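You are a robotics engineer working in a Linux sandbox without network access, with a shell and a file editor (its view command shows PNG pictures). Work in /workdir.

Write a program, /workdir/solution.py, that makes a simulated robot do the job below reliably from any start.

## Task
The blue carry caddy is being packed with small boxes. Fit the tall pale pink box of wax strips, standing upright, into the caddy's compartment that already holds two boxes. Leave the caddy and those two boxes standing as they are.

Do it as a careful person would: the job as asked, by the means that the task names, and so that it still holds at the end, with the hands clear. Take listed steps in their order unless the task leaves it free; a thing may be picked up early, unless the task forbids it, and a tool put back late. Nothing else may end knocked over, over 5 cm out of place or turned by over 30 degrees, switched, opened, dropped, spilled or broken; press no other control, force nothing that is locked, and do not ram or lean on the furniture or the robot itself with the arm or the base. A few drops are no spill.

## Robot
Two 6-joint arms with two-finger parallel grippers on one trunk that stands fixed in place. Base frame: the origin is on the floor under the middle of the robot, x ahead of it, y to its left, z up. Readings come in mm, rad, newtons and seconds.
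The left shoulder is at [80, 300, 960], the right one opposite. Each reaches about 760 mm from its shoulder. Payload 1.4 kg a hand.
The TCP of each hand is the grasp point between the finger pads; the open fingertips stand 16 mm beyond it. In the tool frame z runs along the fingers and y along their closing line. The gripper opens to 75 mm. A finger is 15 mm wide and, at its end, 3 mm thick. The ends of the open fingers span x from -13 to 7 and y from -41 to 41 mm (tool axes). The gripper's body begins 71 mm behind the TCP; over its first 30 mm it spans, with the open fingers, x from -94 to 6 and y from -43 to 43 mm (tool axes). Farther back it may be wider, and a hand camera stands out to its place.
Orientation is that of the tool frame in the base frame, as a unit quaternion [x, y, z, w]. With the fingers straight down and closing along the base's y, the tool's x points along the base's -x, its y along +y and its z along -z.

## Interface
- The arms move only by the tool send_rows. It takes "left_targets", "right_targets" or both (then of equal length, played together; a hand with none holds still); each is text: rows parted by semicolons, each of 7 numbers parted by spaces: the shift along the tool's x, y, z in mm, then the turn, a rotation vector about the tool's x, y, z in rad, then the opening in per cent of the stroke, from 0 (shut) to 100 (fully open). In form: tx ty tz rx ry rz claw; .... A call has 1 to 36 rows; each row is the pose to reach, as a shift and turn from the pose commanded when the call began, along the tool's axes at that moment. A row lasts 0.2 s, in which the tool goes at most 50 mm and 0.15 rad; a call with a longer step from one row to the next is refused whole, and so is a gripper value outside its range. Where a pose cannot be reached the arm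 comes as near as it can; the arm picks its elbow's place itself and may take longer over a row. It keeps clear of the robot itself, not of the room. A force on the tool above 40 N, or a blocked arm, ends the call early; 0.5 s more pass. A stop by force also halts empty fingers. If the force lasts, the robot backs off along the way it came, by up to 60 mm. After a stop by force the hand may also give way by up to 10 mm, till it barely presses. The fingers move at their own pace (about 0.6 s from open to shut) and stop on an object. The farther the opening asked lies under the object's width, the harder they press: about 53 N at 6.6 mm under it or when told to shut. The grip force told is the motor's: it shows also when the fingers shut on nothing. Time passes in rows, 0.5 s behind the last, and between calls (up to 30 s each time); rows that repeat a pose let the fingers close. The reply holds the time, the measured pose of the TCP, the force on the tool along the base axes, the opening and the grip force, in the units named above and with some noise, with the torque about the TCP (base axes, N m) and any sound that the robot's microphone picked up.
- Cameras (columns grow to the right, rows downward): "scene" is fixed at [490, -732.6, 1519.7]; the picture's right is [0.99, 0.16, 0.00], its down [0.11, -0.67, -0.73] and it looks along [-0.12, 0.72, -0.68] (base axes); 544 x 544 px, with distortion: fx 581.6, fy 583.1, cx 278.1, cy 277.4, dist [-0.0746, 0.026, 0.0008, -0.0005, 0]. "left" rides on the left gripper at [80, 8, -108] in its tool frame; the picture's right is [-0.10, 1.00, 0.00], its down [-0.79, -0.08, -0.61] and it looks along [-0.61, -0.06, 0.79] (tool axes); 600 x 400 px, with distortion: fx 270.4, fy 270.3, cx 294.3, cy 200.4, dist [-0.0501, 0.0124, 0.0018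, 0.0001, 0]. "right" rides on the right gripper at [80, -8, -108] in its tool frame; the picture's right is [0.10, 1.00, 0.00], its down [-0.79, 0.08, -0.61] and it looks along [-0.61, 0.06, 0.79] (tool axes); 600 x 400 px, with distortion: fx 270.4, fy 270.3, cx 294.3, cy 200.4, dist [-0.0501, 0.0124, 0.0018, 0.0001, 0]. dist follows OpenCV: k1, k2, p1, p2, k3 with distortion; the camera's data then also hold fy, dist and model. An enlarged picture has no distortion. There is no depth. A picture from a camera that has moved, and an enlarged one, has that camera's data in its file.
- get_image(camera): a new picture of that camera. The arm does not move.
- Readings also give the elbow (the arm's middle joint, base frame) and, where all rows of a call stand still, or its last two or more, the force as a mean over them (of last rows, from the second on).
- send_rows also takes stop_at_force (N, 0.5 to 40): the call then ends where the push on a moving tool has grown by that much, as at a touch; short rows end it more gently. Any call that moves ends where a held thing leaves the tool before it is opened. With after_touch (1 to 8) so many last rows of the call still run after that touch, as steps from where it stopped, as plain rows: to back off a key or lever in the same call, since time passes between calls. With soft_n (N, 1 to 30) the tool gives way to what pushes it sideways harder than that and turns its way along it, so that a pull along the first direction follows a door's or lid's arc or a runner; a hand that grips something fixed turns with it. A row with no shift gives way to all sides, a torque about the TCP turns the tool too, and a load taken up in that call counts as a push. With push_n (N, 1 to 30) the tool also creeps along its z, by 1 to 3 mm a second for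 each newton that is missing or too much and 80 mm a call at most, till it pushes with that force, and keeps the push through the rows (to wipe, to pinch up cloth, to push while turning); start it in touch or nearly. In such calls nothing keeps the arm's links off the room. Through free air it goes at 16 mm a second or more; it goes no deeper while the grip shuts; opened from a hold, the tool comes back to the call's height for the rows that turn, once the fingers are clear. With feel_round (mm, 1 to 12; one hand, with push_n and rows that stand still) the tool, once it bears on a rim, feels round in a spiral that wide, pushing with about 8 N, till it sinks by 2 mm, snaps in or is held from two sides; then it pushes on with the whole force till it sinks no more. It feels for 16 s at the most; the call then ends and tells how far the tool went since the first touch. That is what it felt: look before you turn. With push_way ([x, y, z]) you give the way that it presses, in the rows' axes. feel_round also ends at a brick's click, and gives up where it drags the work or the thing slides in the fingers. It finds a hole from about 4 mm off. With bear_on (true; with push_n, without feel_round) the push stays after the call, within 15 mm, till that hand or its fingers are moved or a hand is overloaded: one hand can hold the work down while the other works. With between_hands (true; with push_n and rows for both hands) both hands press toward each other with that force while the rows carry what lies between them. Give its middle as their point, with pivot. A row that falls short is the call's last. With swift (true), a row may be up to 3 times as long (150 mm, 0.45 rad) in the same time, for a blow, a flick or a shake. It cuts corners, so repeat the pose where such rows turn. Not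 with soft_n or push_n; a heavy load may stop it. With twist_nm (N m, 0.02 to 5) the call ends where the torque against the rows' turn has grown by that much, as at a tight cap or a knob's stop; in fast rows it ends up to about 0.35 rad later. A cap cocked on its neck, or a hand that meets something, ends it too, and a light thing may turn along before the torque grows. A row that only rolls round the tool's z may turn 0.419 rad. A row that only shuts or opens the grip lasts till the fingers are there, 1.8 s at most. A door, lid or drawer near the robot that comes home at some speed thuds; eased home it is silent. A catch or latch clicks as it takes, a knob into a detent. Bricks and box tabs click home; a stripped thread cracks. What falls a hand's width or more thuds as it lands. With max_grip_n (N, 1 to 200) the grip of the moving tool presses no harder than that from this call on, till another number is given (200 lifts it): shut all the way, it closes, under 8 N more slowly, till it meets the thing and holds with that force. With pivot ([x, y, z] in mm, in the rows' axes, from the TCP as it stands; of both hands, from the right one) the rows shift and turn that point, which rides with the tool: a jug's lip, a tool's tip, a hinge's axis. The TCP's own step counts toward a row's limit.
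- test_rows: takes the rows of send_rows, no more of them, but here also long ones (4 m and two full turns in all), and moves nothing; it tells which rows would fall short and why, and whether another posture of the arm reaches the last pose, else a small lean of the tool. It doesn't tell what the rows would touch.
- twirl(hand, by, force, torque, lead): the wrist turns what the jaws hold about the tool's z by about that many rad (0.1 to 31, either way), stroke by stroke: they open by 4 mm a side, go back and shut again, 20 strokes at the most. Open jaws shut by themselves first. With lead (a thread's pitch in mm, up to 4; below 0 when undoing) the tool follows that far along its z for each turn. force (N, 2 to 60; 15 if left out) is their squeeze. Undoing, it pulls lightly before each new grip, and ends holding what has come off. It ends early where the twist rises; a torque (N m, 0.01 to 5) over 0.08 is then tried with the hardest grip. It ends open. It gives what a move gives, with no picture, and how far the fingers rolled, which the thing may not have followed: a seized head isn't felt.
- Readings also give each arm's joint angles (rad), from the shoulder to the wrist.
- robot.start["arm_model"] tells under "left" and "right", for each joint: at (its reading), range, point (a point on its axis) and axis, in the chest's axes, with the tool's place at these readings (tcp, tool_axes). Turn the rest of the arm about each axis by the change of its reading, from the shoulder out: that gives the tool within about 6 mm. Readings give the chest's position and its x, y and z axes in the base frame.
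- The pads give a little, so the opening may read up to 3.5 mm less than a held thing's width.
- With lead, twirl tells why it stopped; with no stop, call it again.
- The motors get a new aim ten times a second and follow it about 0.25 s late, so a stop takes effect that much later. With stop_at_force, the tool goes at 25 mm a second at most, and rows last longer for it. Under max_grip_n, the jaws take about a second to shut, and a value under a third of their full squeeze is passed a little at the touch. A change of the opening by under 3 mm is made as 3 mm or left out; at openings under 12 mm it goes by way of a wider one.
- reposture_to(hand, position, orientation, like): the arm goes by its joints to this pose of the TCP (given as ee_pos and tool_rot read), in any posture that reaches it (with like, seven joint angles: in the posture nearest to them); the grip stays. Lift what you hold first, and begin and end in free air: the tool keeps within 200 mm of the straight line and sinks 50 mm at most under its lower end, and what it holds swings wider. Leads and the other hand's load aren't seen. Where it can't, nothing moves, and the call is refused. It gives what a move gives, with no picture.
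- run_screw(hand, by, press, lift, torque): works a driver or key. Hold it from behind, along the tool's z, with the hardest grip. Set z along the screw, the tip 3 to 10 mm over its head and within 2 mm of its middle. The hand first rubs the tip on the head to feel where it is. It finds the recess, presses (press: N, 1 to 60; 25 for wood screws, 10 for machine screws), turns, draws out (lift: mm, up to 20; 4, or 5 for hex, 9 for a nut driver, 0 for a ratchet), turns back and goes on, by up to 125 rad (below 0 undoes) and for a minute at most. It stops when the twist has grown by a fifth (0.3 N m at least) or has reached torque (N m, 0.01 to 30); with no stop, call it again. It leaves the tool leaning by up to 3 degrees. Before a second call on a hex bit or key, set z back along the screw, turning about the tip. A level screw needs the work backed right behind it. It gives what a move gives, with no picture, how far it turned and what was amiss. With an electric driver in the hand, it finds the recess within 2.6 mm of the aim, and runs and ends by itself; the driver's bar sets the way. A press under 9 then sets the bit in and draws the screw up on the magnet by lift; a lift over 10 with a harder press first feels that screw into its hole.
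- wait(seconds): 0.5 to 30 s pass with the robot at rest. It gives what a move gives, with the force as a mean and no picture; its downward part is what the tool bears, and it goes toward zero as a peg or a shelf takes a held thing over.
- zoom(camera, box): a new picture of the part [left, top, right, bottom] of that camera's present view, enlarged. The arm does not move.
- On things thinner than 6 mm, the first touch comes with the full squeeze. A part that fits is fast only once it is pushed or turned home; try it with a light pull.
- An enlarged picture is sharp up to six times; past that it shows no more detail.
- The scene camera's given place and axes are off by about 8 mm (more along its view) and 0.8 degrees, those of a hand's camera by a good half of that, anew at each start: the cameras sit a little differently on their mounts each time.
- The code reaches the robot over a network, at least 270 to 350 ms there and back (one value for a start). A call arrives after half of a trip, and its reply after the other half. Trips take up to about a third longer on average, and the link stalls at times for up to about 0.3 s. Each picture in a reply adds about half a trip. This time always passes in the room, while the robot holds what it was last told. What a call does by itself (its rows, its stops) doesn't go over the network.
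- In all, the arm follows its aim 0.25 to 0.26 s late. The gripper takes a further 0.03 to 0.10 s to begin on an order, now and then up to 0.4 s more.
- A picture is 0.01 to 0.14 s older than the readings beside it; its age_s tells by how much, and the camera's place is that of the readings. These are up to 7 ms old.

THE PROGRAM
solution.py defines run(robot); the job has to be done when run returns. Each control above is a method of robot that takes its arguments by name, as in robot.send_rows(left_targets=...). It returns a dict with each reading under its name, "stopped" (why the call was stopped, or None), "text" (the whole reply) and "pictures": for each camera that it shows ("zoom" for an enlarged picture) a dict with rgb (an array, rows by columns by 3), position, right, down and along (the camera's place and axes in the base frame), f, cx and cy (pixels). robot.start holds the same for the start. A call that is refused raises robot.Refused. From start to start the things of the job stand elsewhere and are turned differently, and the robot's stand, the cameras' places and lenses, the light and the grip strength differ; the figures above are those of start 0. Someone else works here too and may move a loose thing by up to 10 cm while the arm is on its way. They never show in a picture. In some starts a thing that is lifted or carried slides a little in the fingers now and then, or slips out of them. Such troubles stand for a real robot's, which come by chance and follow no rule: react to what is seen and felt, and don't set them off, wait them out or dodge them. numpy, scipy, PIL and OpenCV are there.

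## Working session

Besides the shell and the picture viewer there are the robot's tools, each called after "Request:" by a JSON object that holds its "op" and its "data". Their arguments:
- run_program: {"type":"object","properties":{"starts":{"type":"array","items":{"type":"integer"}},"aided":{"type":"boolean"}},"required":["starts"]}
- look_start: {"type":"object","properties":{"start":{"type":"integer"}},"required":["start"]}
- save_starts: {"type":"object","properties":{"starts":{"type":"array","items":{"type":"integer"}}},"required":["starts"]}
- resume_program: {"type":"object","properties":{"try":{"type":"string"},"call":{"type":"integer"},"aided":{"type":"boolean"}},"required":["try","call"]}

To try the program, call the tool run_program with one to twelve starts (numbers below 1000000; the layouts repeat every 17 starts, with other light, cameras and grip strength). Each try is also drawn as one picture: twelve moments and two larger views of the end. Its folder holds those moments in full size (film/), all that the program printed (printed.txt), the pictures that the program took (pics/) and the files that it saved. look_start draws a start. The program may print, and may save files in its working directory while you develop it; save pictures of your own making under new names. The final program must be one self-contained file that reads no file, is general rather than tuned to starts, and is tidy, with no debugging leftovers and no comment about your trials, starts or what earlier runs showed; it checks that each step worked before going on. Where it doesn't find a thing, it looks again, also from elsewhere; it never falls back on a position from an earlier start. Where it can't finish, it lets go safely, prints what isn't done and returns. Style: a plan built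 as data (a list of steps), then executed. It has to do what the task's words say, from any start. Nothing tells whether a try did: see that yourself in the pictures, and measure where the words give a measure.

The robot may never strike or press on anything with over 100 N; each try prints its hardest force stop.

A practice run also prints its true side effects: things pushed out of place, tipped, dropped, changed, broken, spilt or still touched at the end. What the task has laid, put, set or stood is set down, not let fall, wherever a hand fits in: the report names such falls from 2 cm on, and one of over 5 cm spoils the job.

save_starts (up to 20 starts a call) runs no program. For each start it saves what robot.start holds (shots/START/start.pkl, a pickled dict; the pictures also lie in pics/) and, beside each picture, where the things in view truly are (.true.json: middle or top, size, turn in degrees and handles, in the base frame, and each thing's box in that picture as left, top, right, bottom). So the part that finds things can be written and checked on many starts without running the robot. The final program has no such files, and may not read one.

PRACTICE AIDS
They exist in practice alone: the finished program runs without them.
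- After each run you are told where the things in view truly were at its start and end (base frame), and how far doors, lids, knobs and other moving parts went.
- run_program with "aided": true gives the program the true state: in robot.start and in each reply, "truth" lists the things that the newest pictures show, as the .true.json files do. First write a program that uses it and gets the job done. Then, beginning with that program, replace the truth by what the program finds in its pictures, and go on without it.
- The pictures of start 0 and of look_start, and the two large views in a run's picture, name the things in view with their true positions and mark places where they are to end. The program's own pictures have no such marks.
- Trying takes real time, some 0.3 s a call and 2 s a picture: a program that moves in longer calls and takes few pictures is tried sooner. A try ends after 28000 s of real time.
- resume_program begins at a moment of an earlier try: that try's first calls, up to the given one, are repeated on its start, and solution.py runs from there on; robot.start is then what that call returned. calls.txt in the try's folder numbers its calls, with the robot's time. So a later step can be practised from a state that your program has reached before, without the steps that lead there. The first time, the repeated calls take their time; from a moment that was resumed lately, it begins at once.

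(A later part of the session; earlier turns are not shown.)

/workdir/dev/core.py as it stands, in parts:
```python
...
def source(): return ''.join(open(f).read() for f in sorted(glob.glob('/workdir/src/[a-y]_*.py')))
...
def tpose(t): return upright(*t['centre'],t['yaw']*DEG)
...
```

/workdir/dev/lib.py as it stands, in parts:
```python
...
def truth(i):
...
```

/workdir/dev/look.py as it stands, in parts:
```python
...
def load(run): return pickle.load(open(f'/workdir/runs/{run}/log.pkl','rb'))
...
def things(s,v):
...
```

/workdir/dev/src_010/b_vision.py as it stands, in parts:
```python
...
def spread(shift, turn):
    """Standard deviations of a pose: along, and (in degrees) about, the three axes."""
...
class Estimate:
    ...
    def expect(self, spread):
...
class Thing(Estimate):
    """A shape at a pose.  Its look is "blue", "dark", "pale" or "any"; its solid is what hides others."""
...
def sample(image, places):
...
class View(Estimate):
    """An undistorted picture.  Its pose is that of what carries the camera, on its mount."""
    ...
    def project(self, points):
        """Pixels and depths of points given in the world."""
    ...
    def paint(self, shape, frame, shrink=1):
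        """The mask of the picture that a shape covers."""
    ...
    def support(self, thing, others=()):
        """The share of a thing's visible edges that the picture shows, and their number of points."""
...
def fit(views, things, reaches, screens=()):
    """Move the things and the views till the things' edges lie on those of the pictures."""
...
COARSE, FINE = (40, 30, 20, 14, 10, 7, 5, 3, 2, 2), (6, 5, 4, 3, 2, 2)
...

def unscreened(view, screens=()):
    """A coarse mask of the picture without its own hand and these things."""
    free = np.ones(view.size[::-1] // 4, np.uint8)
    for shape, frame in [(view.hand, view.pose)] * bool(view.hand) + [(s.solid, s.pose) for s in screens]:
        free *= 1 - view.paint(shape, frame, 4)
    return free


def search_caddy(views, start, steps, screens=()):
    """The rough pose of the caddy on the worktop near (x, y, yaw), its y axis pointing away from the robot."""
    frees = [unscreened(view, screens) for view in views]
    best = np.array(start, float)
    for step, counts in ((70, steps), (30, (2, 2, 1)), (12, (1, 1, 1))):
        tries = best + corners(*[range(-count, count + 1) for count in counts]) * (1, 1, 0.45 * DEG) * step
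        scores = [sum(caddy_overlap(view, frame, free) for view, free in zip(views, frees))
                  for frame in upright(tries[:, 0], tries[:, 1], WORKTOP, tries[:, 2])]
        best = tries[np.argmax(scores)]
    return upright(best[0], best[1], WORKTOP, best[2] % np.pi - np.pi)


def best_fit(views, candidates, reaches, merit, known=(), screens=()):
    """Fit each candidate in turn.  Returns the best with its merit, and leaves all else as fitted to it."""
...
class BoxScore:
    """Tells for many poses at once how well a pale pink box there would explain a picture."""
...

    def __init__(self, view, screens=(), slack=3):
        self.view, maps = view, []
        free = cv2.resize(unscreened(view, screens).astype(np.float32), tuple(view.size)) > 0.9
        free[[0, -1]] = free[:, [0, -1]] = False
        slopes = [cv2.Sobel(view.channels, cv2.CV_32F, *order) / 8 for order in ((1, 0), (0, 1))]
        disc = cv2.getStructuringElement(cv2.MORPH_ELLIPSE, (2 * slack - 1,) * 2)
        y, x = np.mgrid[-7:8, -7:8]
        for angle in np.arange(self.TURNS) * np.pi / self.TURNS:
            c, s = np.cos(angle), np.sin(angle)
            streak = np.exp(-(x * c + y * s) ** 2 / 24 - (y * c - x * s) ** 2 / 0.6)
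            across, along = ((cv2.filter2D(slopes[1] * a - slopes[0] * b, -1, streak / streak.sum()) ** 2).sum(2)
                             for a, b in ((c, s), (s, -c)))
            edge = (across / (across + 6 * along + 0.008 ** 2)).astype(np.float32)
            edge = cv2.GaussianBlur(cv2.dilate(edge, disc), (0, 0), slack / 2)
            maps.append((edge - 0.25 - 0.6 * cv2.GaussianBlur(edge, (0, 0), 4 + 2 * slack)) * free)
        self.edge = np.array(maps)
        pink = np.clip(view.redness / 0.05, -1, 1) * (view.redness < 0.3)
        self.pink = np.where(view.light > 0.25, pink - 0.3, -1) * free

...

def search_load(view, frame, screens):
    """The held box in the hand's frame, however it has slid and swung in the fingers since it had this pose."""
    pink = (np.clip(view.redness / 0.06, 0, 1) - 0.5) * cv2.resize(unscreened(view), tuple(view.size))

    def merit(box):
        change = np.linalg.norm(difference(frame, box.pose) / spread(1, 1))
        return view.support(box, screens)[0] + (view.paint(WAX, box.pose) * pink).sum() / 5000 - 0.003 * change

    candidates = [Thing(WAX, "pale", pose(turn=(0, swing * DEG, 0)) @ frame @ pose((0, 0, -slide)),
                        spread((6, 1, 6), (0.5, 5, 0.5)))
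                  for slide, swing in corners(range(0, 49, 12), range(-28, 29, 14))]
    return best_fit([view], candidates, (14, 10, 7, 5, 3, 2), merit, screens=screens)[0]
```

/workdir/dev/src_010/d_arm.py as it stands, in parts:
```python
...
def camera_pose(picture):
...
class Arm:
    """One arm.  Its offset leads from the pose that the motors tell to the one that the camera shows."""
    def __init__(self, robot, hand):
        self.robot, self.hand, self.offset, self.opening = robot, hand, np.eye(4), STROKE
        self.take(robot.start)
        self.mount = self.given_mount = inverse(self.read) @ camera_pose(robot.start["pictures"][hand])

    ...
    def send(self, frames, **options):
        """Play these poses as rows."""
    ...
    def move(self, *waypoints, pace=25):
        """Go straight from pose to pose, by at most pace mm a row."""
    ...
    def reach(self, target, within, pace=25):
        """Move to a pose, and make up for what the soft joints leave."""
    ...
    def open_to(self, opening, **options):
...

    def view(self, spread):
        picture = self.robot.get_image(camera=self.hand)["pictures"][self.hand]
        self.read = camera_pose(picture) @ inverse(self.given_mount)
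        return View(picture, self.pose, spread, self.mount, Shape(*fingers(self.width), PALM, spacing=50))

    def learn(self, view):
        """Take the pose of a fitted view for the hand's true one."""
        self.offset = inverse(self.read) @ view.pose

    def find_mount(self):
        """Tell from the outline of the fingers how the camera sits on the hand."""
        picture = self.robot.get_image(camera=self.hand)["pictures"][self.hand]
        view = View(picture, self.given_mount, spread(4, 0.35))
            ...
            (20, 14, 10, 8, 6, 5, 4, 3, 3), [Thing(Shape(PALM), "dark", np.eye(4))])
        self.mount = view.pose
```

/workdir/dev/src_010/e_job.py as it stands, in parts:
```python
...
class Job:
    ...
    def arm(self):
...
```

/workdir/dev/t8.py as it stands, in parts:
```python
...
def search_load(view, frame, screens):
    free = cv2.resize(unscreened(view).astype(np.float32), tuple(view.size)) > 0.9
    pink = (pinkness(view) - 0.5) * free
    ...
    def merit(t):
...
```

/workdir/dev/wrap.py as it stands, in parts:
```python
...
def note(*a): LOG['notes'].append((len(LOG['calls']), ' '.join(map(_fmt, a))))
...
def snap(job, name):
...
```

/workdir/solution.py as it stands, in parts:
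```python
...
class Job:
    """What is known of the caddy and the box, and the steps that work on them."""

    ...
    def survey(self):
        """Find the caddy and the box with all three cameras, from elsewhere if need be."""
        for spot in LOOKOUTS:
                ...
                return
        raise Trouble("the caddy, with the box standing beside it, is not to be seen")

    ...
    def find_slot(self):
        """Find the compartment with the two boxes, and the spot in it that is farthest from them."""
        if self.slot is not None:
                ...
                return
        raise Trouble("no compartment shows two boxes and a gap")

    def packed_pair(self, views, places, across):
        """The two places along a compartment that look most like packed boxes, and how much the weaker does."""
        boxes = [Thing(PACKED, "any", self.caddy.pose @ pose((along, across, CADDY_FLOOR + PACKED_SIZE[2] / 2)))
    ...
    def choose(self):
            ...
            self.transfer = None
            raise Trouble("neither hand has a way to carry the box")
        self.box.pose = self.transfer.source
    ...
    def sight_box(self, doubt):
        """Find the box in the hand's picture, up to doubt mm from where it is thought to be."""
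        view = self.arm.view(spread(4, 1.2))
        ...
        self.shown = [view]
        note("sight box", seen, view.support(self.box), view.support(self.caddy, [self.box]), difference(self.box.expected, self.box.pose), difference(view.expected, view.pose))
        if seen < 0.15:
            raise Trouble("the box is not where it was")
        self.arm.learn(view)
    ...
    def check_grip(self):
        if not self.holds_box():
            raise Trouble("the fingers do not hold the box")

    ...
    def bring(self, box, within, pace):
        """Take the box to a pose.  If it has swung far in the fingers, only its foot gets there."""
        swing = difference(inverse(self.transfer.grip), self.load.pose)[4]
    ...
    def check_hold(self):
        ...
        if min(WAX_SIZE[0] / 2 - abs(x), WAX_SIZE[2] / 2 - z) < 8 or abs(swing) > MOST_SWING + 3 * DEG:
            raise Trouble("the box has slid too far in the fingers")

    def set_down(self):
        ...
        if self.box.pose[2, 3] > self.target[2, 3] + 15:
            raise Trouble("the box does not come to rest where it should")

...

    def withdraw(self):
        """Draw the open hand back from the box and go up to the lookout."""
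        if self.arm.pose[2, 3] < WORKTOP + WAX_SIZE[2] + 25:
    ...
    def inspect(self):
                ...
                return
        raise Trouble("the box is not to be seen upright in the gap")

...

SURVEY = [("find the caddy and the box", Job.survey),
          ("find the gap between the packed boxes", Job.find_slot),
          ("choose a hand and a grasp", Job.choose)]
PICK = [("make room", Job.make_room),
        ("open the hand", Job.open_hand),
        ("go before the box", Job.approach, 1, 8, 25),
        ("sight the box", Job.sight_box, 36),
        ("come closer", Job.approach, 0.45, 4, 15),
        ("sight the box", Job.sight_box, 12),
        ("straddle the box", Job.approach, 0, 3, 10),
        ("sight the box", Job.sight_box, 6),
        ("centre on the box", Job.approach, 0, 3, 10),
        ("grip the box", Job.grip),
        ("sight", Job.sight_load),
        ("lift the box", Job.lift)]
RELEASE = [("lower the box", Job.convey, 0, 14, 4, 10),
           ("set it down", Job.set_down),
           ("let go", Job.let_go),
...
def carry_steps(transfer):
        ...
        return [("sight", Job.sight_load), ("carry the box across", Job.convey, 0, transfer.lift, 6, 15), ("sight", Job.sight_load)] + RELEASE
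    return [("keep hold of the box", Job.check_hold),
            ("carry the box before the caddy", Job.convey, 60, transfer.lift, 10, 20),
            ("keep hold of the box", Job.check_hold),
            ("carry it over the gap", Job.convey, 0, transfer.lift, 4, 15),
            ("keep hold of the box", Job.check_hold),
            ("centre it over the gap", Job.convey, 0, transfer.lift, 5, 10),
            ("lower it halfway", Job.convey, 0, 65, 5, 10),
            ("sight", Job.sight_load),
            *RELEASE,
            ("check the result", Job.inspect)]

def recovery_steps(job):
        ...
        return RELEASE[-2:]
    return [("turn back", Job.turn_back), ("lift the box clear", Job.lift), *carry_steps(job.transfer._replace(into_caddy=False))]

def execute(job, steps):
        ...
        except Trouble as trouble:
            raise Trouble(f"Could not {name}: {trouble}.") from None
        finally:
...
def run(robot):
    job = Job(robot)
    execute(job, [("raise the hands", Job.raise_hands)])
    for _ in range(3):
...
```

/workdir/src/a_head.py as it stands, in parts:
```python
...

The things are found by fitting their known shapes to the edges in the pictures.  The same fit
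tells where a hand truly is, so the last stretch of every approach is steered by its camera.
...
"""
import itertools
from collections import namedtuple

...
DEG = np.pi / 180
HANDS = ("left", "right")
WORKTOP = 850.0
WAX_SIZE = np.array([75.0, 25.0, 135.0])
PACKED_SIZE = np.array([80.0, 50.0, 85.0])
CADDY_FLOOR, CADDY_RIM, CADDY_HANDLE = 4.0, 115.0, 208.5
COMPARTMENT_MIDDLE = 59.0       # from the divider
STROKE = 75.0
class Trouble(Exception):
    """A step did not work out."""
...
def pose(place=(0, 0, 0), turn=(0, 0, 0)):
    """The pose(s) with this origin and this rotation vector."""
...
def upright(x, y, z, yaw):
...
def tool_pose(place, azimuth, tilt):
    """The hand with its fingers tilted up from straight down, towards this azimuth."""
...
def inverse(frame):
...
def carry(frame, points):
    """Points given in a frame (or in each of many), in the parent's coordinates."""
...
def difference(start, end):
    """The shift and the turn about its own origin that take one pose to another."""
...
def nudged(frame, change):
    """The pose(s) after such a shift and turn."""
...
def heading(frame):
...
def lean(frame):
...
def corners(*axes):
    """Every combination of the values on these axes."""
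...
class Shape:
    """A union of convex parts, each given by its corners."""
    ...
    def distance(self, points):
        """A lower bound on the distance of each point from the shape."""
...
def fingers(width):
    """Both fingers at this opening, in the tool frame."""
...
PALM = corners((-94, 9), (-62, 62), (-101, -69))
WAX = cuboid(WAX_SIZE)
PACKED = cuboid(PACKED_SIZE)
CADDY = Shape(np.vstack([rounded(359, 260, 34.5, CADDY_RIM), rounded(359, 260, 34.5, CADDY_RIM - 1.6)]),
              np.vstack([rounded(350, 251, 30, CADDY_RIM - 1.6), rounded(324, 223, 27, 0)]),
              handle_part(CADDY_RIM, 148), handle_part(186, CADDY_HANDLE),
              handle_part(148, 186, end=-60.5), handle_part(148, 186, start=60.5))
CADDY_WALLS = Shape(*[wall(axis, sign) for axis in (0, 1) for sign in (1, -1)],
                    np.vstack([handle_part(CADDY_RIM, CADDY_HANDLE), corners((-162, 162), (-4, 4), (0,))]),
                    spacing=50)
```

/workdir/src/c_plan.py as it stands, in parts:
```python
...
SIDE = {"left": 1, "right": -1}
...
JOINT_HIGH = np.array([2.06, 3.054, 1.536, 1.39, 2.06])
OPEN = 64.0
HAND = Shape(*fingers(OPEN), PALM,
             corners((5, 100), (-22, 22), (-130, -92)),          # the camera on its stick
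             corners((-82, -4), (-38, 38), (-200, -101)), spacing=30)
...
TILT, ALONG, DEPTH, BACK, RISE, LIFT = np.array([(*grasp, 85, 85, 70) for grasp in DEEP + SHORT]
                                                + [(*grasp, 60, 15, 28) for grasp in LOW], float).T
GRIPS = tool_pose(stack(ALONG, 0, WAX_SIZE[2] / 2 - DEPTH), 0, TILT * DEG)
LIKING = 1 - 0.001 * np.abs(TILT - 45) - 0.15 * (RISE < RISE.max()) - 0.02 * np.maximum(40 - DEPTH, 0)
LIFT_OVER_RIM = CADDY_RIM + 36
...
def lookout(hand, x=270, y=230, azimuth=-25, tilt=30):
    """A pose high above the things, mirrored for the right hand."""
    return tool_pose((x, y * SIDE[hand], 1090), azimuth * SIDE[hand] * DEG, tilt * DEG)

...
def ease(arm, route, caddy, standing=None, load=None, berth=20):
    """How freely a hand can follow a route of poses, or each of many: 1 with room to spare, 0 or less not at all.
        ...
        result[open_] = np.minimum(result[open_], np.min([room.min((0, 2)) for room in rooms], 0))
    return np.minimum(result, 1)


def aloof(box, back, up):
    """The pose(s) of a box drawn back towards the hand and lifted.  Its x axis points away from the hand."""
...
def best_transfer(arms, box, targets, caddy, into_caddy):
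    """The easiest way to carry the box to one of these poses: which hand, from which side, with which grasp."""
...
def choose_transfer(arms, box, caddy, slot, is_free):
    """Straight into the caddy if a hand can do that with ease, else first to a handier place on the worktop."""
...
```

```bash
cd /workdir/dev && cat > t12.py <<'E'
from core import *
import core
arms=[types.SimpleNamespace(hand=h,offset=np.eye(4)) for h in HANDS]; slot=pose((0,-59,71.5))
print('   ',' '.join('%2d/%2d'%(t,d) for t,d in zip(TILT,DEPTH)))
for i in range(17):
    T=truth(i); box=tpose(T['wax strips box']); caddy=upright(*T['carry caddy']['centre'][:2],850,-np.pi/2)
    slots = caddy @ slot @ upright(0, 0, 0, np.arange(0, 360, 10) * DEG); out=[]
    for g in range(len(TILT)):
        LIKING[:]=0; LIKING[g]=1
        b=best_transfer(arms,box,slots,caddy,True); out.append(' %s%3d'%(b.arm.hand[0],100*b.ease) if b.arm else '    .')
    print('%3d'%i,' '.join(out))
E
python t12.py
```

```text
    30/44 40/44 45/43 50/42 55/39 60/35 65/31 50/36 55/33 60/29 65/26 70/22  0/42 10/42 20/42 30/42 40/42 50/42 60/42
  0     .     .     .  r 27  r 78  r 89  r 79  r  1  r 53  r 84  r 94  r 68     .     .     .     .     .     .     .
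  1     .     .     .  r 60  r 60  r 55  r 46  r 71  r 70  r 70  r 70  r 61     .     .     .     .     .     .     .
  2     .  r 57  r 95  r 83  r 89  r 89  r 79  r 95  r 95  r 95  r 95  r 91     .     .     .     .     .     .     .
  3     .     .     .     .     .     .     .     .     .     .     .  l 28     .     .     .     .     .     .     .
  4     .     .     .     .     .  l 58  l 54     .     .  l 46  l 95  l 91     .     .     .     .     .     .     .
  5     .     .     .     .     .     .     .     .     .     .     .     .     .     .     .     .     .     .     .
  6     .     .     .  r 81  r 87  r 87  r 78  r 92  r 93  r 93  r 94  r 89     .     .     .     .     .     .     .
  7     .     .     .     .     .     .  r 56     .     .  r 46  r 95  r 90     .     .     .     .     .     .     .
  8     .  r 51  r 90  r 74  r 62  r 62  r 66  r 80  r 83  r 79  r 65  r 61     .     .     .     .     .     .     .
  9     .     .     .  l  7  l 60  l 58  l 54  l 18  l 36  l 45  l 94  r 91     .     .     .     .     .     .     .
 10     .     .  l 10  l 19  l  4     .     .     .     .     .     .     .     .     .     .     .     .     .     .
 11     .     .     .     .     .     .     .     .     .     .     .     .     .     .     .     .     .     .     .
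 12     .     .     .     .     .  l  3  l 54     .     .  l 29  l 56  l 90     .     .     .     .     .     .     .
 13     .     .     .     .     .     .  r 79     .     .     .  r 95  r 91     .     .     .     .     .     .     .
 14     .     .  l 33  l 71  l 66  l 72  l 66  l 65  l 77  l 65  l 71  l 82     .     .     .     .     .     .     .
 15     .     .     .     .  r 89  r 89  r 79     .  r 95  r 95  r 95  r 91     .     .     .     .     .     .     .
 16     .     .  l 15  l 48  l 62  l 59  l 55  l 21  l 36  l 94  l 95  l 91     .     .     .     .     .     .     .
```

```bash
cd /workdir && python - <<'E'
s=open('src/c_plan.py').read()
s=s.replace("0.02 * np.maximum(40 - DEPTH, 0)","0.04 * np.maximum(39 - DEPTH, 0)")
s=s.replace("    return np.minimum(result, 1)\n","    return 1 - (1 - np.minimum(result, 1)) ** 2\n")
open('src/c_plan.py','w').write(s)
E
cd dev; python t4.py; cat t6.py
```

```text
0 [411.   9.] [ 600. -201.] 0.94 ('r', -16, 55, 85, 39, 0, 'in')  0.7s
1 [418. 120.] [ 593. -120.] 0.83 ('r', 69, 50, 85, 42, 20, 'in')  0.6s
2 [411.  75.] [ 562. -170.] 0.99 ('r', 26, 45, 85, 43, 0, 'in')  0.8s
3 [368. 223.] [ 633. -120.] 0.73 ('l', -19, 20, 15, 42, 71, [0.0, 0.0]) 0.78 ('r', 71, 60, 85, 35, 0, 'in') 4.0s
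4 [367. 199.] [597. -70.] 0.68 ('l', -3, 60, 85, 35, -30, 'in')  0.5s
5 [540. 151.] [ 684. -170.] 0.88 ('l', 20, 45, 85, 43, 20, [20.0, -77.0]) 0.50 ('r', 20, 65, 85, 31, 20, 'in') 6.2s
6 [438.  98.] [ 650. -184.] 0.96 ('r', 72, 55, 85, 39, 0, 'in')  0.4s
7 [508.  28.] [ 710. -170.] 0.53 ('r', 34, 65, 85, 31, 0, 'in')  0.2s
8 [449.  48.] [ 550. -232.] 0.98 ('r', 29, 45, 85, 43, 0, 'in')  0.7s
9 [435. 218.] [ 506. -120.] 0.83 ('l', 32, 55, 85, 39, -30, 'in')  0.9s
10 [360. 231.] [494. -70.] 0.34 ('l', -69, 50, 85, 42, -30, 'in')  1.7s
11 [457. 204.] [ 497. -120.] 0.46 ('l', 67, 20, 15, 42, 37, [0.0, 0.0]) 0.83 ('l', 37, 55, 85, 39, -20, 'in') 5.5s
12 [406. 157.] [614. -70.] 0.52 ('l', -44, 65, 85, 31, -30, 'in')  0.5s
13 [548.  89.] [ 600. -230.] 0.62 ('r', 27, 65, 85, 31, 0, 'in')  0.5s
14 [415. 255.] [473. -70.] 0.91 ('l', -32, 50, 85, 42, -20, 'in')  0.9s
15 [444. 120.] [ 630. -120.] 0.97 ('r', 23, 55, 85, 39, 0, 'in')  0.5s
16 [453. 171.] [ 472. -120.] 0.85 ('l', -21, 55, 85, 39, -20, 'in')  0.8s
from core import *
import time
from multiprocessing import Pool
slot=pose((0,-59,71.5))
def one(k):
    rng=np.random.default_rng(k); i=k%17
    arms=[types.SimpleNamespace(hand=h,offset=pose(rng.normal(0,5,3),rng.normal(0,2*DEG,3))) for h in HANDS]
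    T=truth(i); box=tpose(T['wax strips box']); caddy=upright(*T['carry caddy']['centre'][:2],850,-np.pi/2)
    moved=k>=85
    while moved:
        a=rng.uniform(0,7); r=rng.uniform(40,100); b=pose((r*np.cos(a),r*np.sin(a),0))@box@upright(0,0,0,rng.uniform(-.6,.6))
        if CADDY.distance(carry(inverse(caddy)@b,WAX.skeleton)).min()>15 and b[0,3]>330 and b[1,3]<330: box=b; break
    b,m=choose_transfer(arms,box,caddy,slot,lambda p:True)
    return k,i,box[:2,3].round(),round(heading(box)/DEG),round(float(b.ease),2),round(float(m),2),b.into_caddy
R=Pool(2).map(one,range(85+136))
for part in (R[:85],R[85:]):
    print('direct',np.mean([bool(r[-1]) for r in part]),'low:',[(r[1],*r[2].astype(int).tolist(),r[3],r[4],r[5]) for r in part if min(r[4],r[5])<.25])
```

```bash
cd /workdir && python - <<'E'
s=open('src/d_arm.py').read()
s=s.replace('''    def view(self, spread):
        picture = self.robot.get_image(camera=self.hand)["pictures"][self.hand]
        self.read = camera_pose(picture) @ inverse(self.given_mount)
        return View(picture, self.pose, spread, self.mount, Shape(*fingers(self.width), PALM, spacing=50))
''','''    def picture(self):
        picture = self.robot.get_image(camera=self.hand)["pictures"][self.hand]
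        self.read = camera_pose(picture) @ inverse(self.given_mount)
        return picture

    def view(self):
        """The hand's view.  Its pose is the less sure, the farther the hand has gone since that was last learnt."""
        picture = self.picture()
        way = min(np.linalg.norm(difference(self.learnt_at, self.read) / spread(250, 40)), 1)
        return View(picture, self.pose, spread(3 + 4 * way, 0.8 + 1.7 * way), self.mount,
                    Shape(*fingers(self.width), PALM, spacing=50))
''')
s=s.replace('''        self.offset = inverse(self.read) @ view.pose
''','''        self.offset, self.learnt_at = inverse(self.read) @ view.pose, self.read
''')
s=s.replace('''        picture = self.robot.get_image(camera=self.hand)["pictures"][self.hand]
        view = View(picture, self.given_mount, spread(4, 0.35))''','''        view = View(self.picture(), self.given_mount, spread(4, 0.35))''')
s=s.replace('''        self.robot, self.hand, self.offset, self.opening = robot, hand, np.eye(4), STROKE
''','''        self.robot, self.hand, self.opening = robot, hand, STROKE
        self.offset, self.learnt_at = np.eye(4), np.eye(4)
''')
s=s.replace("        self.mount = view.pose","        self.mount = view.pose\n")
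open('src/d_arm.py','w').write(s.rstrip()+'\n')
E
cat > src/e_job.py <<'E'


# ---------------------------------------------------------------- the job

LOOKOUTS = ((270, 230, -25, 30), (320, 150, -10, 30), (300, 330, -45, 35))
PARKED = (270, 380, -5, 35)
GRIP_FORCE = 14.0       # N, gentle on a carton
MOST_SWING = 8 * DEG    # of the box in the fingers, that the hand makes up for
FOOT = pose((0, 0, -WAX_SIZE[2] / 2))
ROUNDS = 7


class Job:
    """What is known of the caddy and the box, and the steps that work on them."""

    def __init__(self, robot):
        self.robot = robot
        self.arms = [Arm(robot, hand) for hand in HANDS]
        self.views = []
        self.caddy = self.box = self.transfer = None
        self.slot = None        # the middle of the gap, in the caddy's frame
        self.goal = None        # the box's pose in the gap, in the caddy's frame
        self.load = None        # the box in the hand's frame, while it is held
        self.done = False

    @property
    def arm(self):
        return self.transfer.arm

    # Finding the things.

    def raise_hands(self):
        for arm in self.arms:
            x, y, z = arm.pose[:3, 3]
            back = -12 * np.array([1, (y - 300 * SIDE[arm.hand]) / (x - 60), 0])
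            arm.move(*[pose(back + (0, 0, up)) @ arm.pose for up in (20, max(1005 - z, 20))],
                     lookout(arm.hand, 270, 300, 0, 30), lookout(arm.hand))
            arm.find_mount()

    def scene_view(self):
        picture = self.robot.get_image(camera="scene")["pictures"]["scene"]
        return View(picture, camera_pose(picture), spread(6, 0.6))

    def survey(self):
        """Find the caddy and the box with all three cameras, from elsewhere if need be."""
        for spot in LOOKOUTS:
            for arm in self.arms:
                arm.reach(lookout(arm.hand, *spot), 15)
                arm.open_to(8)
                arm.forget()
            self.views = [arm.view() for arm in self.arms] + [self.scene_view()]
            if self.find_caddy() and self.find_box():
                for arm, view in zip(self.arms, self.views):
                    arm.learn(view)
                return
        raise Trouble("the caddy, with the box standing beside it, is not to be seen")

    def find_caddy(self):
        def merit(caddy):
            return np.mean(sorted(view.support(caddy)[0] for view in self.views)[-2:])

        starts = [search_caddy(self.views, (550, 0, yaw)) for yaw in np.arange(4) * np.pi / 4]
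        candidates = [Thing(CADDY, "blue", start, spread((40, 40, 0), (0, 0, 10)), CADDY_WALLS) for start in starts]
        self.caddy, seen = best_fit(self.views, candidates, COARSE, merit)
        note("caddy", seen)  #DEV
        for view in self.views:
            view.expect(spread(2, 0.4))
        self.caddy.expect(spread((1, 1, 0), (0, 0, 0.2)))
        return seen > 0.55

    def find_box(self):
        grid = corners(np.arange(280, 760, 7), np.arange(-450, 450, 7), np.arange(0, np.pi, 12 * DEG))
        frames = upright(grid[:, 0], grid[:, 1], WORKTOP + WAX_SIZE[2] / 2, grid[:, 2])
        frames = frames[CADDY.distance(carry(inverse(self.caddy.pose), frames[:, :3, 3])) > 10]
        judges = [BoxScore(view) for view in self.views]
        candidates = [Thing(WAX, "pale", frame, spread((10, 10, 0), (0, 0, 10)))
                      for frame in distinct(frames, sum(judge(frames) for judge in judges), 3, 25)]
        self.box, seen = best_fit(self.views, candidates, FINE,
                                  lambda box: sum(judge(box.pose[None])[0] for judge in judges), [self.caddy])
        note("box", seen, [judge(self.box.pose[None])[0] for judge in judges])  #DEV
        return seen > 0.55

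    def peeks(self):
        """Views into the caddy from close above its near rim, each from another place."""
        options = []
        for arm, back, azimuth, tilt in itertools.product(self.arms, (150, 190), (-25, 0, 25), (30, 40, 50)):
            above = upright(*self.caddy.pose[:2, 3], LOOKOUT_HEIGHT, azimuth * DEG)
            spot = aloof(above, back, 0) @ tool_pose((0, 0, 0), 0, tilt * DEG)
            merit = ease(arm, [lookout(arm.hand), spot], self.caddy.pose)[0]
            options.append((merit - abs(azimuth) / 300 - tilt / 200 - back / 1000, arm, spot))
        for _, arm, spot in sorted(options, key=lambda option: -option[0])[:7:3]:
            self.make_room(arm)
            arm.reach(spot, 15)
            view = arm.view()
            arm.reach(lookout(arm.hand), 15)
            self.caddy.expect(spread((2, 2, 0), (0, 0, 0.5)))
            fit([view], [self.caddy], COARSE)
            view.expect(spread(1, 0.2))
            self.shown = [view]  #DEV
            yield view

    def find_slot(self):
        """Find the compartment with the two boxes, and the spot in it that is farthest from them."""
        if self.slot is not None:
            return
        places, views = np.arange(-118.0, 119, 2), list(self.views)
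        for view in self.peeks():
            views.append(view)
            seen, across, taken = max(self.packed_pair(views, places, side * COMPARTMENT_MIDDLE) for side in (-1, 1))
            room = np.abs(np.subtract.outer(places, taken)).min(1) - PACKED_SIZE[0] / 2
            room = np.minimum(room, COMPARTMENT_LENGTH / 2 - np.abs(places))
            note("slot", seen, across, taken, view.support(self.caddy))  #DEV
            if seen > 50 and room.max() > 45:
                self.slot = pose((places[np.argmax(room)], across, CADDY_FLOOR + WAX_SIZE[2] / 2))
                return
        raise Trouble("no compartment shows two boxes and a gap")

    def packed_pair(self, views, places, across):
        """The two places along a compartment that look most like packed boxes, and how much the weaker does."""
        scores = np.zeros(len(places))
        for (k, along), view in itertools.product(enumerate(places), views):
            box = Thing(PACKED, "any", self.caddy.pose @ pose((along, across, CADDY_FLOOR + PACKED_SIZE[2] / 2)))
            share, count = view.support(box, [self.caddy])
            scores[k] += (share - 0.3) * count
        first = np.argmax(scores)
        second = np.argmax(np.where(np.abs(places - places[first]) > PACKED_SIZE[0] + 6, scores, -np.inf))
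        return scores[second], across, (places[first], places[second])

    def is_free(self, place):
        """Whether most pictures show nothing blue at each point around a box's foot."""
        points = carry(place @ FOOT, corners((-50, -25, 0, 25, 50), (-25, 0, 25), (25,)))
        blue = [sample(view.blue, view.project(points)[0][None])[0] for view in self.views]
        return (np.median(blue, 0) < 0.5).all()

    def choose(self):
        transfer = choose_transfer(self.arms, self.box.pose, self.caddy.pose, self.slot, self.is_free)
        if transfer.arm is None:
            raise Trouble("neither hand has a way to carry the box")
        note("plan", transfer.ease, transfer.into_caddy, transfer.arm.hand, 180 - lean(transfer.grip) / DEG, 67.5 - transfer.grip[2, 3])  #DEV
        self.transfer, self.box.pose = transfer, transfer.source
        self.goal = inverse(self.caddy.pose) @ transfer.target if transfer.into_caddy else None

    # Picking the box up.

    def make_room(self, working=None):
        """Park one hand aside, and bring the working one to its lookout."""
        working = working or self.arm
        for arm in sorted(self.arms, key=lambda arm: arm is working):
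            arm.reach(lookout(arm.hand) if arm is working else lookout(arm.hand, *PARKED), 15)

    def open_hand(self):
        self.arm.open_to(OPEN)
        self.load = None
        if self.arm.width < OPEN - 10:
            raise Trouble("the fingers do not open")

    def approach(self, share, within, pace):
        self.arm.reach(aloof(self.box.pose, *self.transfer.stand_off * share) @ self.transfer.grip, within, pace)

    def sight_box(self, doubt):
        """Find the box in the hand's picture, up to doubt mm from where it is thought to be."""
        view = self.arm.view()
        self.caddy.expect(spread((3, 3, 0), (0, 0, 0.5)))
        self.box.expect(spread((doubt, doubt, 0), (0, 0, doubt / 3)))
        fit([view], [self.caddy], COARSE if doubt > 20 else COARSE[4:], [self.box])
        judge = BoxScore(view)
        steps = np.linspace(-doubt, doubt, 13)
        tries = self.box.pose @ upright(*corners(steps, steps, steps[::2] / 2, steps[::2] * 0.7 * DEG).T)
        best = tries[np.argmax(judge(tries))]
        lower = pose((0, 0, self.box.pose[2, 3] - best[2, 3]))
        self.box.pose, view.pose = lower @ best, lower @ view.pose
        fit([view], [self.box, self.caddy], (8, *FINE))
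        self.shown = [view]  #DEV
        note("sight box", judge(self.box.pose[None])[0], view.support(self.box), view.support(self.caddy, [self.box]), difference(self.box.expected, self.box.pose), difference(view.expected, view.pose))  #DEV
        if judge(self.box.pose[None])[0] < 0.1 or view.support(self.box)[0] < 0.7:
            raise Trouble("the box is not where it was")
        self.arm.learn(view)

    def grip(self):
        meant = inverse(self.transfer.grip)
        off = difference(meant, inverse(self.arm.pose) @ self.box.pose)
        self.arm.open_to(0, max_grip_n=GRIP_FORCE)
        self.load = Thing(WAX, "pale", nudged(meant, off * (1, 0, 1, 0, 1, 0)))
        self.check_grip()

    def holds_box(self):
        return self.load is not None and abs(self.arm.width - WAX_SIZE[1]) < 4

    def check_grip(self):
        if not self.holds_box():
            raise Trouble("the fingers do not hold the box")

    # Carrying it.

    @property
    def target(self):
        return self.caddy.pose @ self.goal if self.transfer.into_caddy else self.transfer.target

    @property
    def swing(self):
        return difference(inverse(self.transfer.grip), self.load.pose)[4]

    def bring(self, box, within, pace):
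        """Take the box to a pose.  If it has swung far in the fingers, only its foot gets there."""
        slant = pose(turn=(0, self.swing - np.clip(self.swing, -MOST_SWING, MOST_SWING), 0))
        self.arm.reach(box @ FOOT @ slant @ inverse(self.load.pose @ FOOT), within, pace)
        self.check_grip()

    def lift(self):
        foot = self.arm.pose @ self.load.pose @ FOOT
        self.bring(upright(*foot[:2, 3], self.transfer.source[2, 3] + self.transfer.lift, heading(foot)), 6, 15)

    def convey(self, back, up, within, pace):
        self.bring(aloof(self.target, back, up), within, pace)

    def sight_load(self):
        """See how the box sits in the fingers, and where the caddy is from there.  Returns how well that shows."""
        view = self.arm.view()
        by_hand = inverse(view.pose) @ self.caddy.pose
        before = self.load.pose  #DEV
        self.load = search_load(view, self.load.pose, [Thing(CADDY, "blue", by_hand, solid=CADDY_WALLS)])
        held = Thing(WAX, "pale", view.pose @ self.load.pose)
        note("load", view.support(held, [self.caddy]), difference(before, self.load.pose), inverse(self.load.pose)[:3, 3], self.swing / DEG)  #DEV
        self.caddy.expect(spread((6, 6, 0), (0, 0, 1)))
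        fit([view], [self.caddy], COARSE, [held])
        note("caddy", view.support(self.caddy, [held]), difference(self.caddy.expected, self.caddy.pose), difference(view.expected, view.pose))  #DEV
        self.shown = [view]  #DEV
        self.arm.learn(view)
        return view.support(self.caddy, [held])[0]

    def check_hold(self, at_caddy):
        """Make sure that the box is still well held and, when it is there, that the caddy is where it was."""
        if self.sight_load() < 0.55 and at_caddy:
            raise Trouble("the caddy is not where it was")
        x, _, z = inverse(self.load.pose)[:3, 3]
        if min(WAX_SIZE[0] / 2 - abs(x), WAX_SIZE[2] / 2 - z) < 6 or abs(self.swing) > MOST_SWING + 3 * DEG:
            raise Trouble("the box has slid too far in the fingers")

    def touch_down(self):
        """Let the hand sink till the box bears on something."""
        for _ in range(8):
            height, down = self.arm.pose[2, 3], self.arm.read[:3, :3].T @ (0, 0, -1)
            self.arm.send(np.array([self.arm.pose] * 6), push_n=3, push_way=down.tolist())
            if self.arm.pose[2, 3] > height - 5 or not self.holds_box():
                return

    def set_down(self):
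        self.touch_down()
        self.check_grip()
        self.box.pose = self.arm.pose @ self.load.pose
        note("down", difference(self.target, self.box.pose))  #DEV
        if self.box.pose[2, 3] > self.target[2, 3] + 18:
            raise Trouble("the box does not come to rest where it should")

    def withdraw(self):
        """Draw the open hand back from the box and go up to the lookout."""
        if self.arm.pose[2, 3] < WORKTOP + WAX_SIZE[2] + 25:
            back, up = self.transfer.stand_off
            ahead = np.cross(self.arm.pose[:3, 1], (0, 0, 1))
            self.arm.reach(pose(-back * ahead + (0, 0, up)) @ self.arm.pose, 10, 15)
        self.arm.reach(lookout(self.arm.hand), 15)

    def inspect(self):
        """Make sure that the box stands upright in the gap."""
        for view in self.peeks():
            self.box.pose = self.caddy.pose @ self.goal
            self.box.expect(spread((8, 8, 3), (4, 4, 6)))
            fit([view], [self.box], (12, 8, *FINE), [self.caddy])
            share, count = view.support(self.box, [self.caddy])
            off = difference(self.caddy.pose @ self.goal, self.box.pose)
            note("inspect", share, count, off)  #DEV
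            if share > 0.6 and count > 30 and lean(self.box.pose) < 6 * DEG and np.abs(off[:3]).max() < 25:
                self.done = True
                return
        raise Trouble("the box is not to be seen upright in the gap")

    def turn_back(self):
        self.transfer = self.transfer._replace(target=self.transfer.source, into_caddy=False)


# ---------------------------------------------------------------- the plan

# A step is its name, its action and that action's arguments.
SURVEY = [("find the caddy and the box", Job.survey),
          ("find the gap between the packed boxes", Job.find_slot),
          ("choose a hand and a grasp", Job.choose)]
PICK = [("make room", Job.make_room),
        ("open the hand", Job.open_hand),
        ("go before the box", Job.approach, 1, 8, 25),
        ("sight the box", Job.sight_box, 36),
        ("come closer", Job.approach, 0.45, 4, 15),
        ("sight the box from close by", Job.sight_box, 12),
        ("straddle the box", Job.approach, 0, 3, 10),
        ("sight the box between the fingers", Job.sight_box, 6),
        ("centre on the box", Job.approach, 0, 3, 10),
        ("grip the box", Job.grip),
        ("check the grip", Job.check_hold, False),
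        ("lift the box", Job.lift)]
LET_GO = [("let go", Job.open_hand),
          ("withdraw", Job.withdraw)]
PUT_DOWN = [("lower the box", Job.convey, 0, 14, 4, 10),
            ("set it down", Job.set_down),
            *LET_GO]


def onto_worktop(lift):
    return [("sight the box in the hand", Job.sight_load),
            ("carry it across", Job.convey, 0, lift, 6, 15),
            ("sight it again", Job.sight_load),
            *PUT_DOWN]


def into_caddy(lift):
    return [("keep hold of the box", Job.check_hold, False),
            ("carry it before the caddy", Job.convey, 60, lift, 10, 20),
            ("sight the caddy", Job.check_hold, True),
            ("carry it over the gap", Job.convey, 0, lift, 5, 15),
            ("sight the gap", Job.check_hold, True),
            ("centre it over the gap", Job.convey, 0, lift, 6, 10),
            ("lower it halfway", Job.convey, 0, 65, 6, 10),
            ("sight it in the gap", Job.sight_load),
            *PUT_DOWN,
            ("check the result", Job.inspect)]


def put_back(lift):
    return [("turn back", Job.turn_back),
            ("sight the box in the hand", Job.sight_load),
            ("lift it clear", Job.lift),
            *onto_worktop(lift)]


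def execute(job, steps):
    """Do the steps in turn.  Returns whether all of them worked."""
    for name, action, *arguments in steps:
        try:
            action(job, *arguments)
        except Trouble as trouble:
            print(f"Could not {name}: {trouble}.")
            return False
        finally:  #DEV
            snap(job, name)  #DEV
    return True


def clear_hand(job):
    """Put a box that is held back where it stood, or else down where it is, and take the hand away."""
    if job.holds_box() and execute(job, put_back(job.transfer.lift)):
        return
    if job.holds_box():
        execute(job, [("set the box down", Job.touch_down)])
    execute(job, LET_GO)


def run(robot):
    job = Job(robot)
    execute(job, [("raise the hands", Job.raise_hands)])
    for _ in range(ROUNDS):
        if execute(job, SURVEY):
            carrying = into_caddy if job.transfer.into_caddy else onto_worktop
            if not execute(job, PICK + carrying(job.transfer.lift)):
                clear_hand(job)
        if job.done:
            print("Done: the box of wax strips stands between the two boxes in the caddy.")
            return
    print("Not done: the box of wax strips is not seen to stand in the caddy's gap.")
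E
python - <<'E'
s=open('src/d_arm.py').read()
s=s.replace('''    def find_mount(self):''','''    def forget(self):
        self.learnt_at = np.eye(4)

    def find_mount(self):''')
open('src/d_arm.py','w').write(s)
s=open('src/a_head.py').read()
s=s.replace("COMPARTMENT_MIDDLE = 59.0       # from the divider","COMPARTMENT_LENGTH = 310.0\nCOMPARTMENT_MIDDLE = 59.0       # from the divider")
open('src/a_head.py','w').write(s)
s=open('src/c_plan.py').read()
s=s.replace("y * SIDE[hand], 1090)","y * SIDE[hand], LOOKOUT_HEIGHT)").replace("OPEN = 64.0\n","OPEN = 64.0\nLOOKOUT_HEIGHT = 1090.0\n")
open('src/c_plan.py','w').write(s)
s=open('src/b_vision.py').read()
s=s.replace("def search_caddy(views, start, steps, screens=()):","def search_caddy(views, start):").replace("frees = [unscreened(view, screens) for view in views]","frees = [unscreened(view) for view in views]").replace("((70, steps),","((70, (4, 6, 0)),")
a=s.index("def unscreened("); b=s.index("def search_caddy")
s=s[:a]+'''def unscreened(view):
    """A coarse mask of the picture without its own hand."""
    free = np.ones(view.size[::-1] // 4, np.uint8)
    return free - view.paint(view.hand, view.pose, 4) if view.hand else free


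'''+s[b:]
s=s.replace("def __init__(self, view, screens=(), slack=3):","def __init__(self, view, slack=3):").replace("unscreened(view, screens).astype","unscreened(view).astype")
a=s.index("def search_load(")
s=s[:a]+'''def search_load(view, frame, screens):
    """The held box in the hand's frame, however it has slid and swung in the fingers since it had this pose.

    The screens are in the hand's frame too."""
    view = copy.copy(view)
    view.pose = np.eye(4)
    view.expect(np.zeros(6))
'''+s[s.index("    pink = (np.clip(view.redness / 0.06"):]
open('src/b_vision.py','w').write(s)
s=open('src/a_head.py').read()
s=s.replace("import itertools\n","import copy\nimport itertools\n")
open('src/a_head.py','w').write(s)
E
cat > dev/build.sh <<'E'
#!/bin/bash
cd /workdir
if [ "$1" = final ]; then cat src/[a-y]_*.py | grep -v '#DEV' > solution.py; else cat src/[a-y]_*.py dev/wrap.py > solution.py; fi
python -c "import ast;ast.parse(open('solution.py').read())"; wc -l solution.py
E
dev/build.sh; python -m pyflakes solution.py 2>&1 | head
```

```text
1093 solution.py
python3.13: No module named pyflakes
```

Request:
{"op": "run_program", "data": {"starts": [34,44,46,47,48,49,50,51,52,53,54,56], "aided": true}}

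```text
start 34: the program ran to its end; ended at 162 s after 80 calls; force stops 0; side effects: none; picture: runs/011_start34/film.png
truly, at the start (base frame, mm): wax strips box middle [411.0, 9.0, 917.0], turned 164.0 degrees; caddy top [541.0, -201.0, 854.0], turned -90.0 degrees; tumble dryer start button middle [312.0, -315.0, 760.0], slid to -0.0 (shut 0.0, open 2.0); washing machine start button middle [332.0, 325.0, 760.0], slid to -0.0 (shut 0.0, open 2.0); tumble dryer power button middle [312.0, -210.0, 760.0], slid to -0.0 (shut 0.0, open 2.0); washing machine power button middle [332.0, 430.0, 760.0], slid to -0.0 (shut 0.0, open 2.0); spray bottle middle [520.0, 450.0, 985.0], turned -90.0 degrees; tumble dryer water tank middle [386.0, 128.0, 768.0], slid to 0.0 (shut 0.0, open 200.0); cotton buds box middle [541.0, -311.0, 896.0], turned -90.0 degrees; tumble dryer program dial middle [304.0, -55.0, 776.0], turned to 0.0 degrees (shut 0.0, open 315.0); spray bottle trigger middle [520.0, 487.0, 1075.0], turned to -0.0 degrees (shut 0.0, open 20.0); carry caddy middle [600.0, -201.0, 955.0], turned -90.0 degrees; cotton buds box middle [541.0, -91.0, 896.0], turned -90.0 degrees; contact lenses box middle [653.0, 79.0, 875.0], turned -90.0 degrees
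truly, at the end (base frame, mm): wax strips box middle [542.0, -196.0, 921.0], turned 180.0 degrees; caddy top [542.0, -201.0, 854.0], turned -90.0 degrees; spray bottle trigger middle [520.0, 487.0, 1075.0], turned to -0.0 degrees (shut 0.0, open 20.0); spray bottle middle [520.0, 450.0, 985.0], turned -90.0 degrees; tumble dryer power button middle [312.0, -210.0, 760.0], slid to -0.0 (shut 0.0, open 2.0); cotton buds box middle [542.0, -311.0, 896.0], turned -90.0 degrees; washing machine start button middle [332.0, 325.0, 760.0], slid to -0.0 (shut 0.0, open 2.0); washing machine power button middle [332.0, 430.0, 760.0], slid to -0.0 (shut 0.0, open 2.0); tumble dryer start button middle [312.0, -315.0, 760.0], slid to -0.0 (shut 0.0, open 2.0); cotton buds box middle [542.0, -91.0, 896.0], turned -90.0 degrees; tumble dryer program dial middle [304.0, -55.0, 776.0], turned to 0.0 degrees (shut 0.0, open 315.0); carry caddy middle [600.0, -201.0, 955.0], turned -90.0 degrees; washing machine program dial middle [324.0, 585.0, 776.0], turned to 0.0 degrees (shut 0.0, open 315.0); tumble dryer water tank middle [386.0, 128.0, 768.0], slid to 0.0 (shut 0.0, open 200.0)
truly, parts that move: tumble dryer start button slides from 0 (shut) to 2 (open) mm: -0 at the start, -0 to -0 on the way, -0 at the end; washing machine start button slides from 0 (shut) to 2 (open) mm: -0 at the start, -0 to -0 on the way, -0 at the end; tumble dryer power button slides from 0 (shut) to 2 (open) mm: -0 at the start, -0 to -0 on the way, -0 at the end; washing machine power button slides from 0 (shut) to 2 (open) mm: -0 at the start, -0 to -0 on the way, -0 at the end; tumble dryer water tank slides from 0 (shut) to 200 (open) mm: 0 at the start, 0 to 0 on the way, 0 at the end; tumble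 dryer program dial turns from 0 (shut) to 315 (open) degrees: 0 at the start, 0 to 0 on the way, 0 at the end; spray bottle trigger turns from 0 (shut) to 20 (open) degrees: -0 at the start, -0 to -0 on the way, -0 at the end; washing machine program dial turns from 0 (shut) to 315 (open) degrees: 0 at the start, 0 to 0 on the way, 0 at the end
Could not sight the box: the box is not where it was.
Could not sight the box: the box is not where it was.
Could not sight the box: the box is not where it was.
Done: the box of wax strips stands between the two boxes in the caddy.

start 44: the program ran to its end; ended at 147 s after 70 calls; force stops 0; side effects: none; picture: runs/011_start44/film.png
truly, at the start (base frame, mm): wax strips box middle [360.0, 231.0, 917.0], turned -69.0 degrees; washing machine start button middle [332.0, 375.0, 760.0], slid to -0.0 (shut 0.0, open 2.0); tumble dryer water tank middle [386.0, 178.0, 768.0], slid to 0.0 (shut 0.0, open 200.0); contact lenses box middle [547.0, 210.0, 875.0], turned -90.0 degrees; tumble dryer start button middle [312.0, -265.0, 760.0], slid to -0.0 (shut 0.0, open 2.0); washing machine power button middle [332.0, 480.0, 760.0], slid to -0.0 (shut 0.0, open 2.0); cotton buds box middle [435.0, -180.0, 896.0], turned -90.0 degrees; spray bottle middle [520.0, 500.0, 985.0], turned -90.0 degrees; cotton buds box middle [435.0, 40.0, 896.0], turned -90.0 degrees; tumble dryer power button middle [312.0, -160.0, 760.0], slid to -0.0 (shut 0.0, open 2.0); tumble dryer program dial middle [304.0, -5.0, 776.0], turned to 0.0 degrees (shut 0.0, open 315.0); carry caddy middle [494.0, -70.0, 955.0], turned -90.0 degrees
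truly, at the end (base frame, mm): wax strips box middle [425.0, -70.0, 921.0], turned 0.0 degrees; cotton buds box middle [436.0, -180.0, 896.0], turned -90.0 degrees; spray bottle trigger middle [520.0, 537.0, 1075.0], turned to -0.0 degrees (shut 0.0, open 20.0); spray bottle middle [520.0, 500.0, 985.0], turned -90.0 degrees; carry caddy middle [494.0, -70.0, 955.0], turned -90.0 degrees; washing machine start button middle [332.0, 375.0, 760.0], slid to -0.0 (shut 0.0, open 2.0); washing machine power button middle [332.0, 480.0, 760.0], slid to -0.0 (shut 0.0, open 2.0); cotton buds box middle [436.0, 40.0, 896.0], turned -90.0 degrees; tumble dryer program dial middle [304.0, -5.0, 776.0], turned to 0.0 degrees (shut 0.0, open 315.0); contact lenses box middle [547.0, 210.0, 875.0], turned -90.0 degrees; tumble dryer water tank middle [386.0, 178.0, 768.0], slid to 0.0 (shut 0.0, open 200.0); washing machine program dial middle [324.0, 635.0, 776.0], turned to 0.0 degrees (shut 0.0, open 315.0)
truly, parts that move: washing machine start button slides from 0 (shut) to 2 (open) mm: -0 at the start, -0 to -0 on the way, -0 at the end; tumble dryer water tank slides from 0 (shut) to 200 (open) mm: 0 at the start, 0 to 0 on the way, 0 at the end; tumble dryer start button slides from 0 (shut) to 2 (open) mm: -0 at the start, -0 to -0 on the way, -0 at the end; washing machine power button slides from 0 (shut) to 2 (open) mm: -0 at the start, -0 to -0 on the way, -0 at the end; tumble dryer power button slides from 0 (shut) to 2 (open) mm: -0 at the start, -0 to -0 on the way, -0 at the end; tumble dryer program dial turns from 0 (shut) to 315 (open) degrees: 0 at the start, 0 to 0 on the way, 0 at the end; spray bottle trigger turns from 0 (shut) to 20 (open) degrees: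 -0 at the start, -0 to -0 on the way, -0 at the end; washing machine program dial turns from 0 (shut) to 315 (open) degrees: 0 at the start, 0 to 0 on the way, 0 at the end
Done: the box of wax strips stands between the two boxes in the caddy.

start 46: the program ran to its end; ended at 126 s after 63 calls; force stops 0; side effects: none; picture: runs/011_start46/film.png
truly, at the start (base frame, mm): wax strips box middle [406.0, 157.0, 917.0], turned -44.0 degrees; caddy top [555.0, -70.0, 854.0], turned -90.0 degrees; tumble dryer start button middle [362.0, -265.0, 760.0], slid to -0.0 (shut 0.0, open 2.0); washing machine start button middle [382.0, 375.0, 760.0], slid to -0.0 (shut 0.0, open 2.0); tumble dryer water tank middle [436.0, 178.0, 768.0], slid to 0.0 (shut 0.0, open 200.0); tumble dryer power button middle [362.0, -160.0, 760.0], slid to -0.0 (shut 0.0, open 2.0); cotton buds box middle [555.0, -180.0, 896.0], turned -90.0 degrees; washing machine power button middle [382.0, 480.0, 760.0], slid to -0.0 (shut 0.0, open 2.0); spray bottle middle [570.0, 500.0, 985.0], turned -90.0 degrees; contact lenses box middle [667.0, 210.0, 875.0], turned -90.0 degrees; cotton buds box middle [555.0, 40.0, 896.0], turned -90.0 degrees; carry caddy middle [614.0, -70.0, 955.0], turned -90.0 degrees; tumble dryer program dial middle [354.0, -5.0, 776.0], turned to 0.0 degrees (shut 0.0, open 315.0); washing machine program dial middle [374.0, 635.0, 776.0], turned to 0.0 degrees (shut 0.0, open 315.0)
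truly, at the end (base frame, mm): wax strips box middle [557.0, -68.0, 921.0], turned -29.0 degrees; caddy top [556.0, -70.0, 854.0], turned -90.0 degrees; spray bottle trigger middle [570.0, 537.0, 1075.0], turned to -0.0 degrees (shut 0.0, open 20.0); cotton buds box middle [556.0, -180.0, 896.0], turned -90.0 degrees; washing machine start button middle [382.0, 375.0, 760.0], slid to -0.0 (shut 0.0, open 2.0); tumble dryer power button middle [362.0, -160.0, 760.0], slid to -0.0 (shut 0.0, open 2.0); spray bottle middle [570.0, 500.0, 985.0], turned -90.0 degrees; washing machine power button middle [382.0, 480.0, 760.0], slid to -0.0 (shut 0.0, open 2.0); tumble dryer program dial middle [354.0, -5.0, 776.0], turned to 0.0 degrees (shut 0.0, open 315.0); tumble dryer water tank middle [436.0, 178.0, 768.0], slid to 0.0 (shut 0.0, open 200.0); carry caddy middle [614.0, -70.0, 955.0], turned -90.0 degrees; washing machine program dial middle [374.0, 635.0, 776.0], turned to 0.0 degrees (shut 0.0, open 315.0); cotton buds box middle [556.0, 40.0, 896.0], turned -90.0 degrees
truly, parts that move: tumble dryer start button slides from 0 (shut) to 2 (open) mm: -0 at the start, -0 to -0 on the way, -0 at the end; washing machine start button slides from 0 (shut) to 2 (open) mm: -0 at the start, -0 to -0 on the way, -0 at the end; tumble dryer water tank slides from 0 (shut) to 200 (open) mm: 0 at the start, 0 to 0 on the way, 0 at the end; tumble dryer power button slides from 0 (shut) to 2 (open) mm: -0 at the start, -0 to -0 on the way, -0 at the end; washing machine power button slides from 0 (shut) to 2 (open) mm: -0 at the start, -0 to -0 on the way, -0 at the end; tumble dryer program dial turns from 0 (shut) to 315 (open) degrees: 0 at the start, 0 to 0 on the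 way, 0 at the end; washing machine program dial turns from 0 (shut) to 315 (open) degrees: 0 at the start, 0 to 0 on the way, 0 at the end; spray bottle trigger turns from 0 (shut) to 20 (open) degrees: -0 at the start, -0 to -0 on the way, -0 at the end
Could not sight the box from close by: the box is not where it was.
Done: the box of wax strips stands between the two boxes in the caddy.

start 47: the program ran to its end; ended at 86 s after 41 calls; force stops 0; side effects: none; picture: runs/011_start47/film.png
truly, at the start (base frame, mm): wax strips box middle [548.0, 89.0, 917.0], turned 27.0 degrees; caddy top [541.0, -230.0, 854.0], turned -90.0 degrees; tumble dryer start button middle [312.0, -315.0, 760.0], slid to -0.0 (shut 0.0, open 2.0); washing machine start button middle [332.0, 325.0, 760.0], slid to -0.0 (shut 0.0, open 2.0); tumble dryer power button middle [312.0, -210.0, 760.0], slid to -0.0 (shut 0.0, open 2.0); washing machine power button middle [332.0, 430.0, 760.0], slid to -0.0 (shut 0.0, open 2.0); spray bottle middle [520.0, 450.0, 985.0], turned -90.0 degrees; tumble dryer water tank middle [386.0, 128.0, 768.0], slid to 0.0 (shut 0.0, open 200.0); cotton buds box middle [541.0, -340.0, 896.0], turned -90.0 degrees; tumble dryer program dial middle [304.0, -55.0, 776.0], turned to 0.0 degrees (shut 0.0, open 315.0); spray bottle trigger middle [520.0, 487.0, 1075.0], turned to -0.0 degrees (shut 0.0, open 20.0); cotton buds box middle [541.0, -120.0, 896.0], turned -90.0 degrees; carry caddy middle [600.0, -230.0, 955.0], turned -90.0 degrees; contact lenses box middle [653.0, 50.0, 875.0], turned -90.0 degrees
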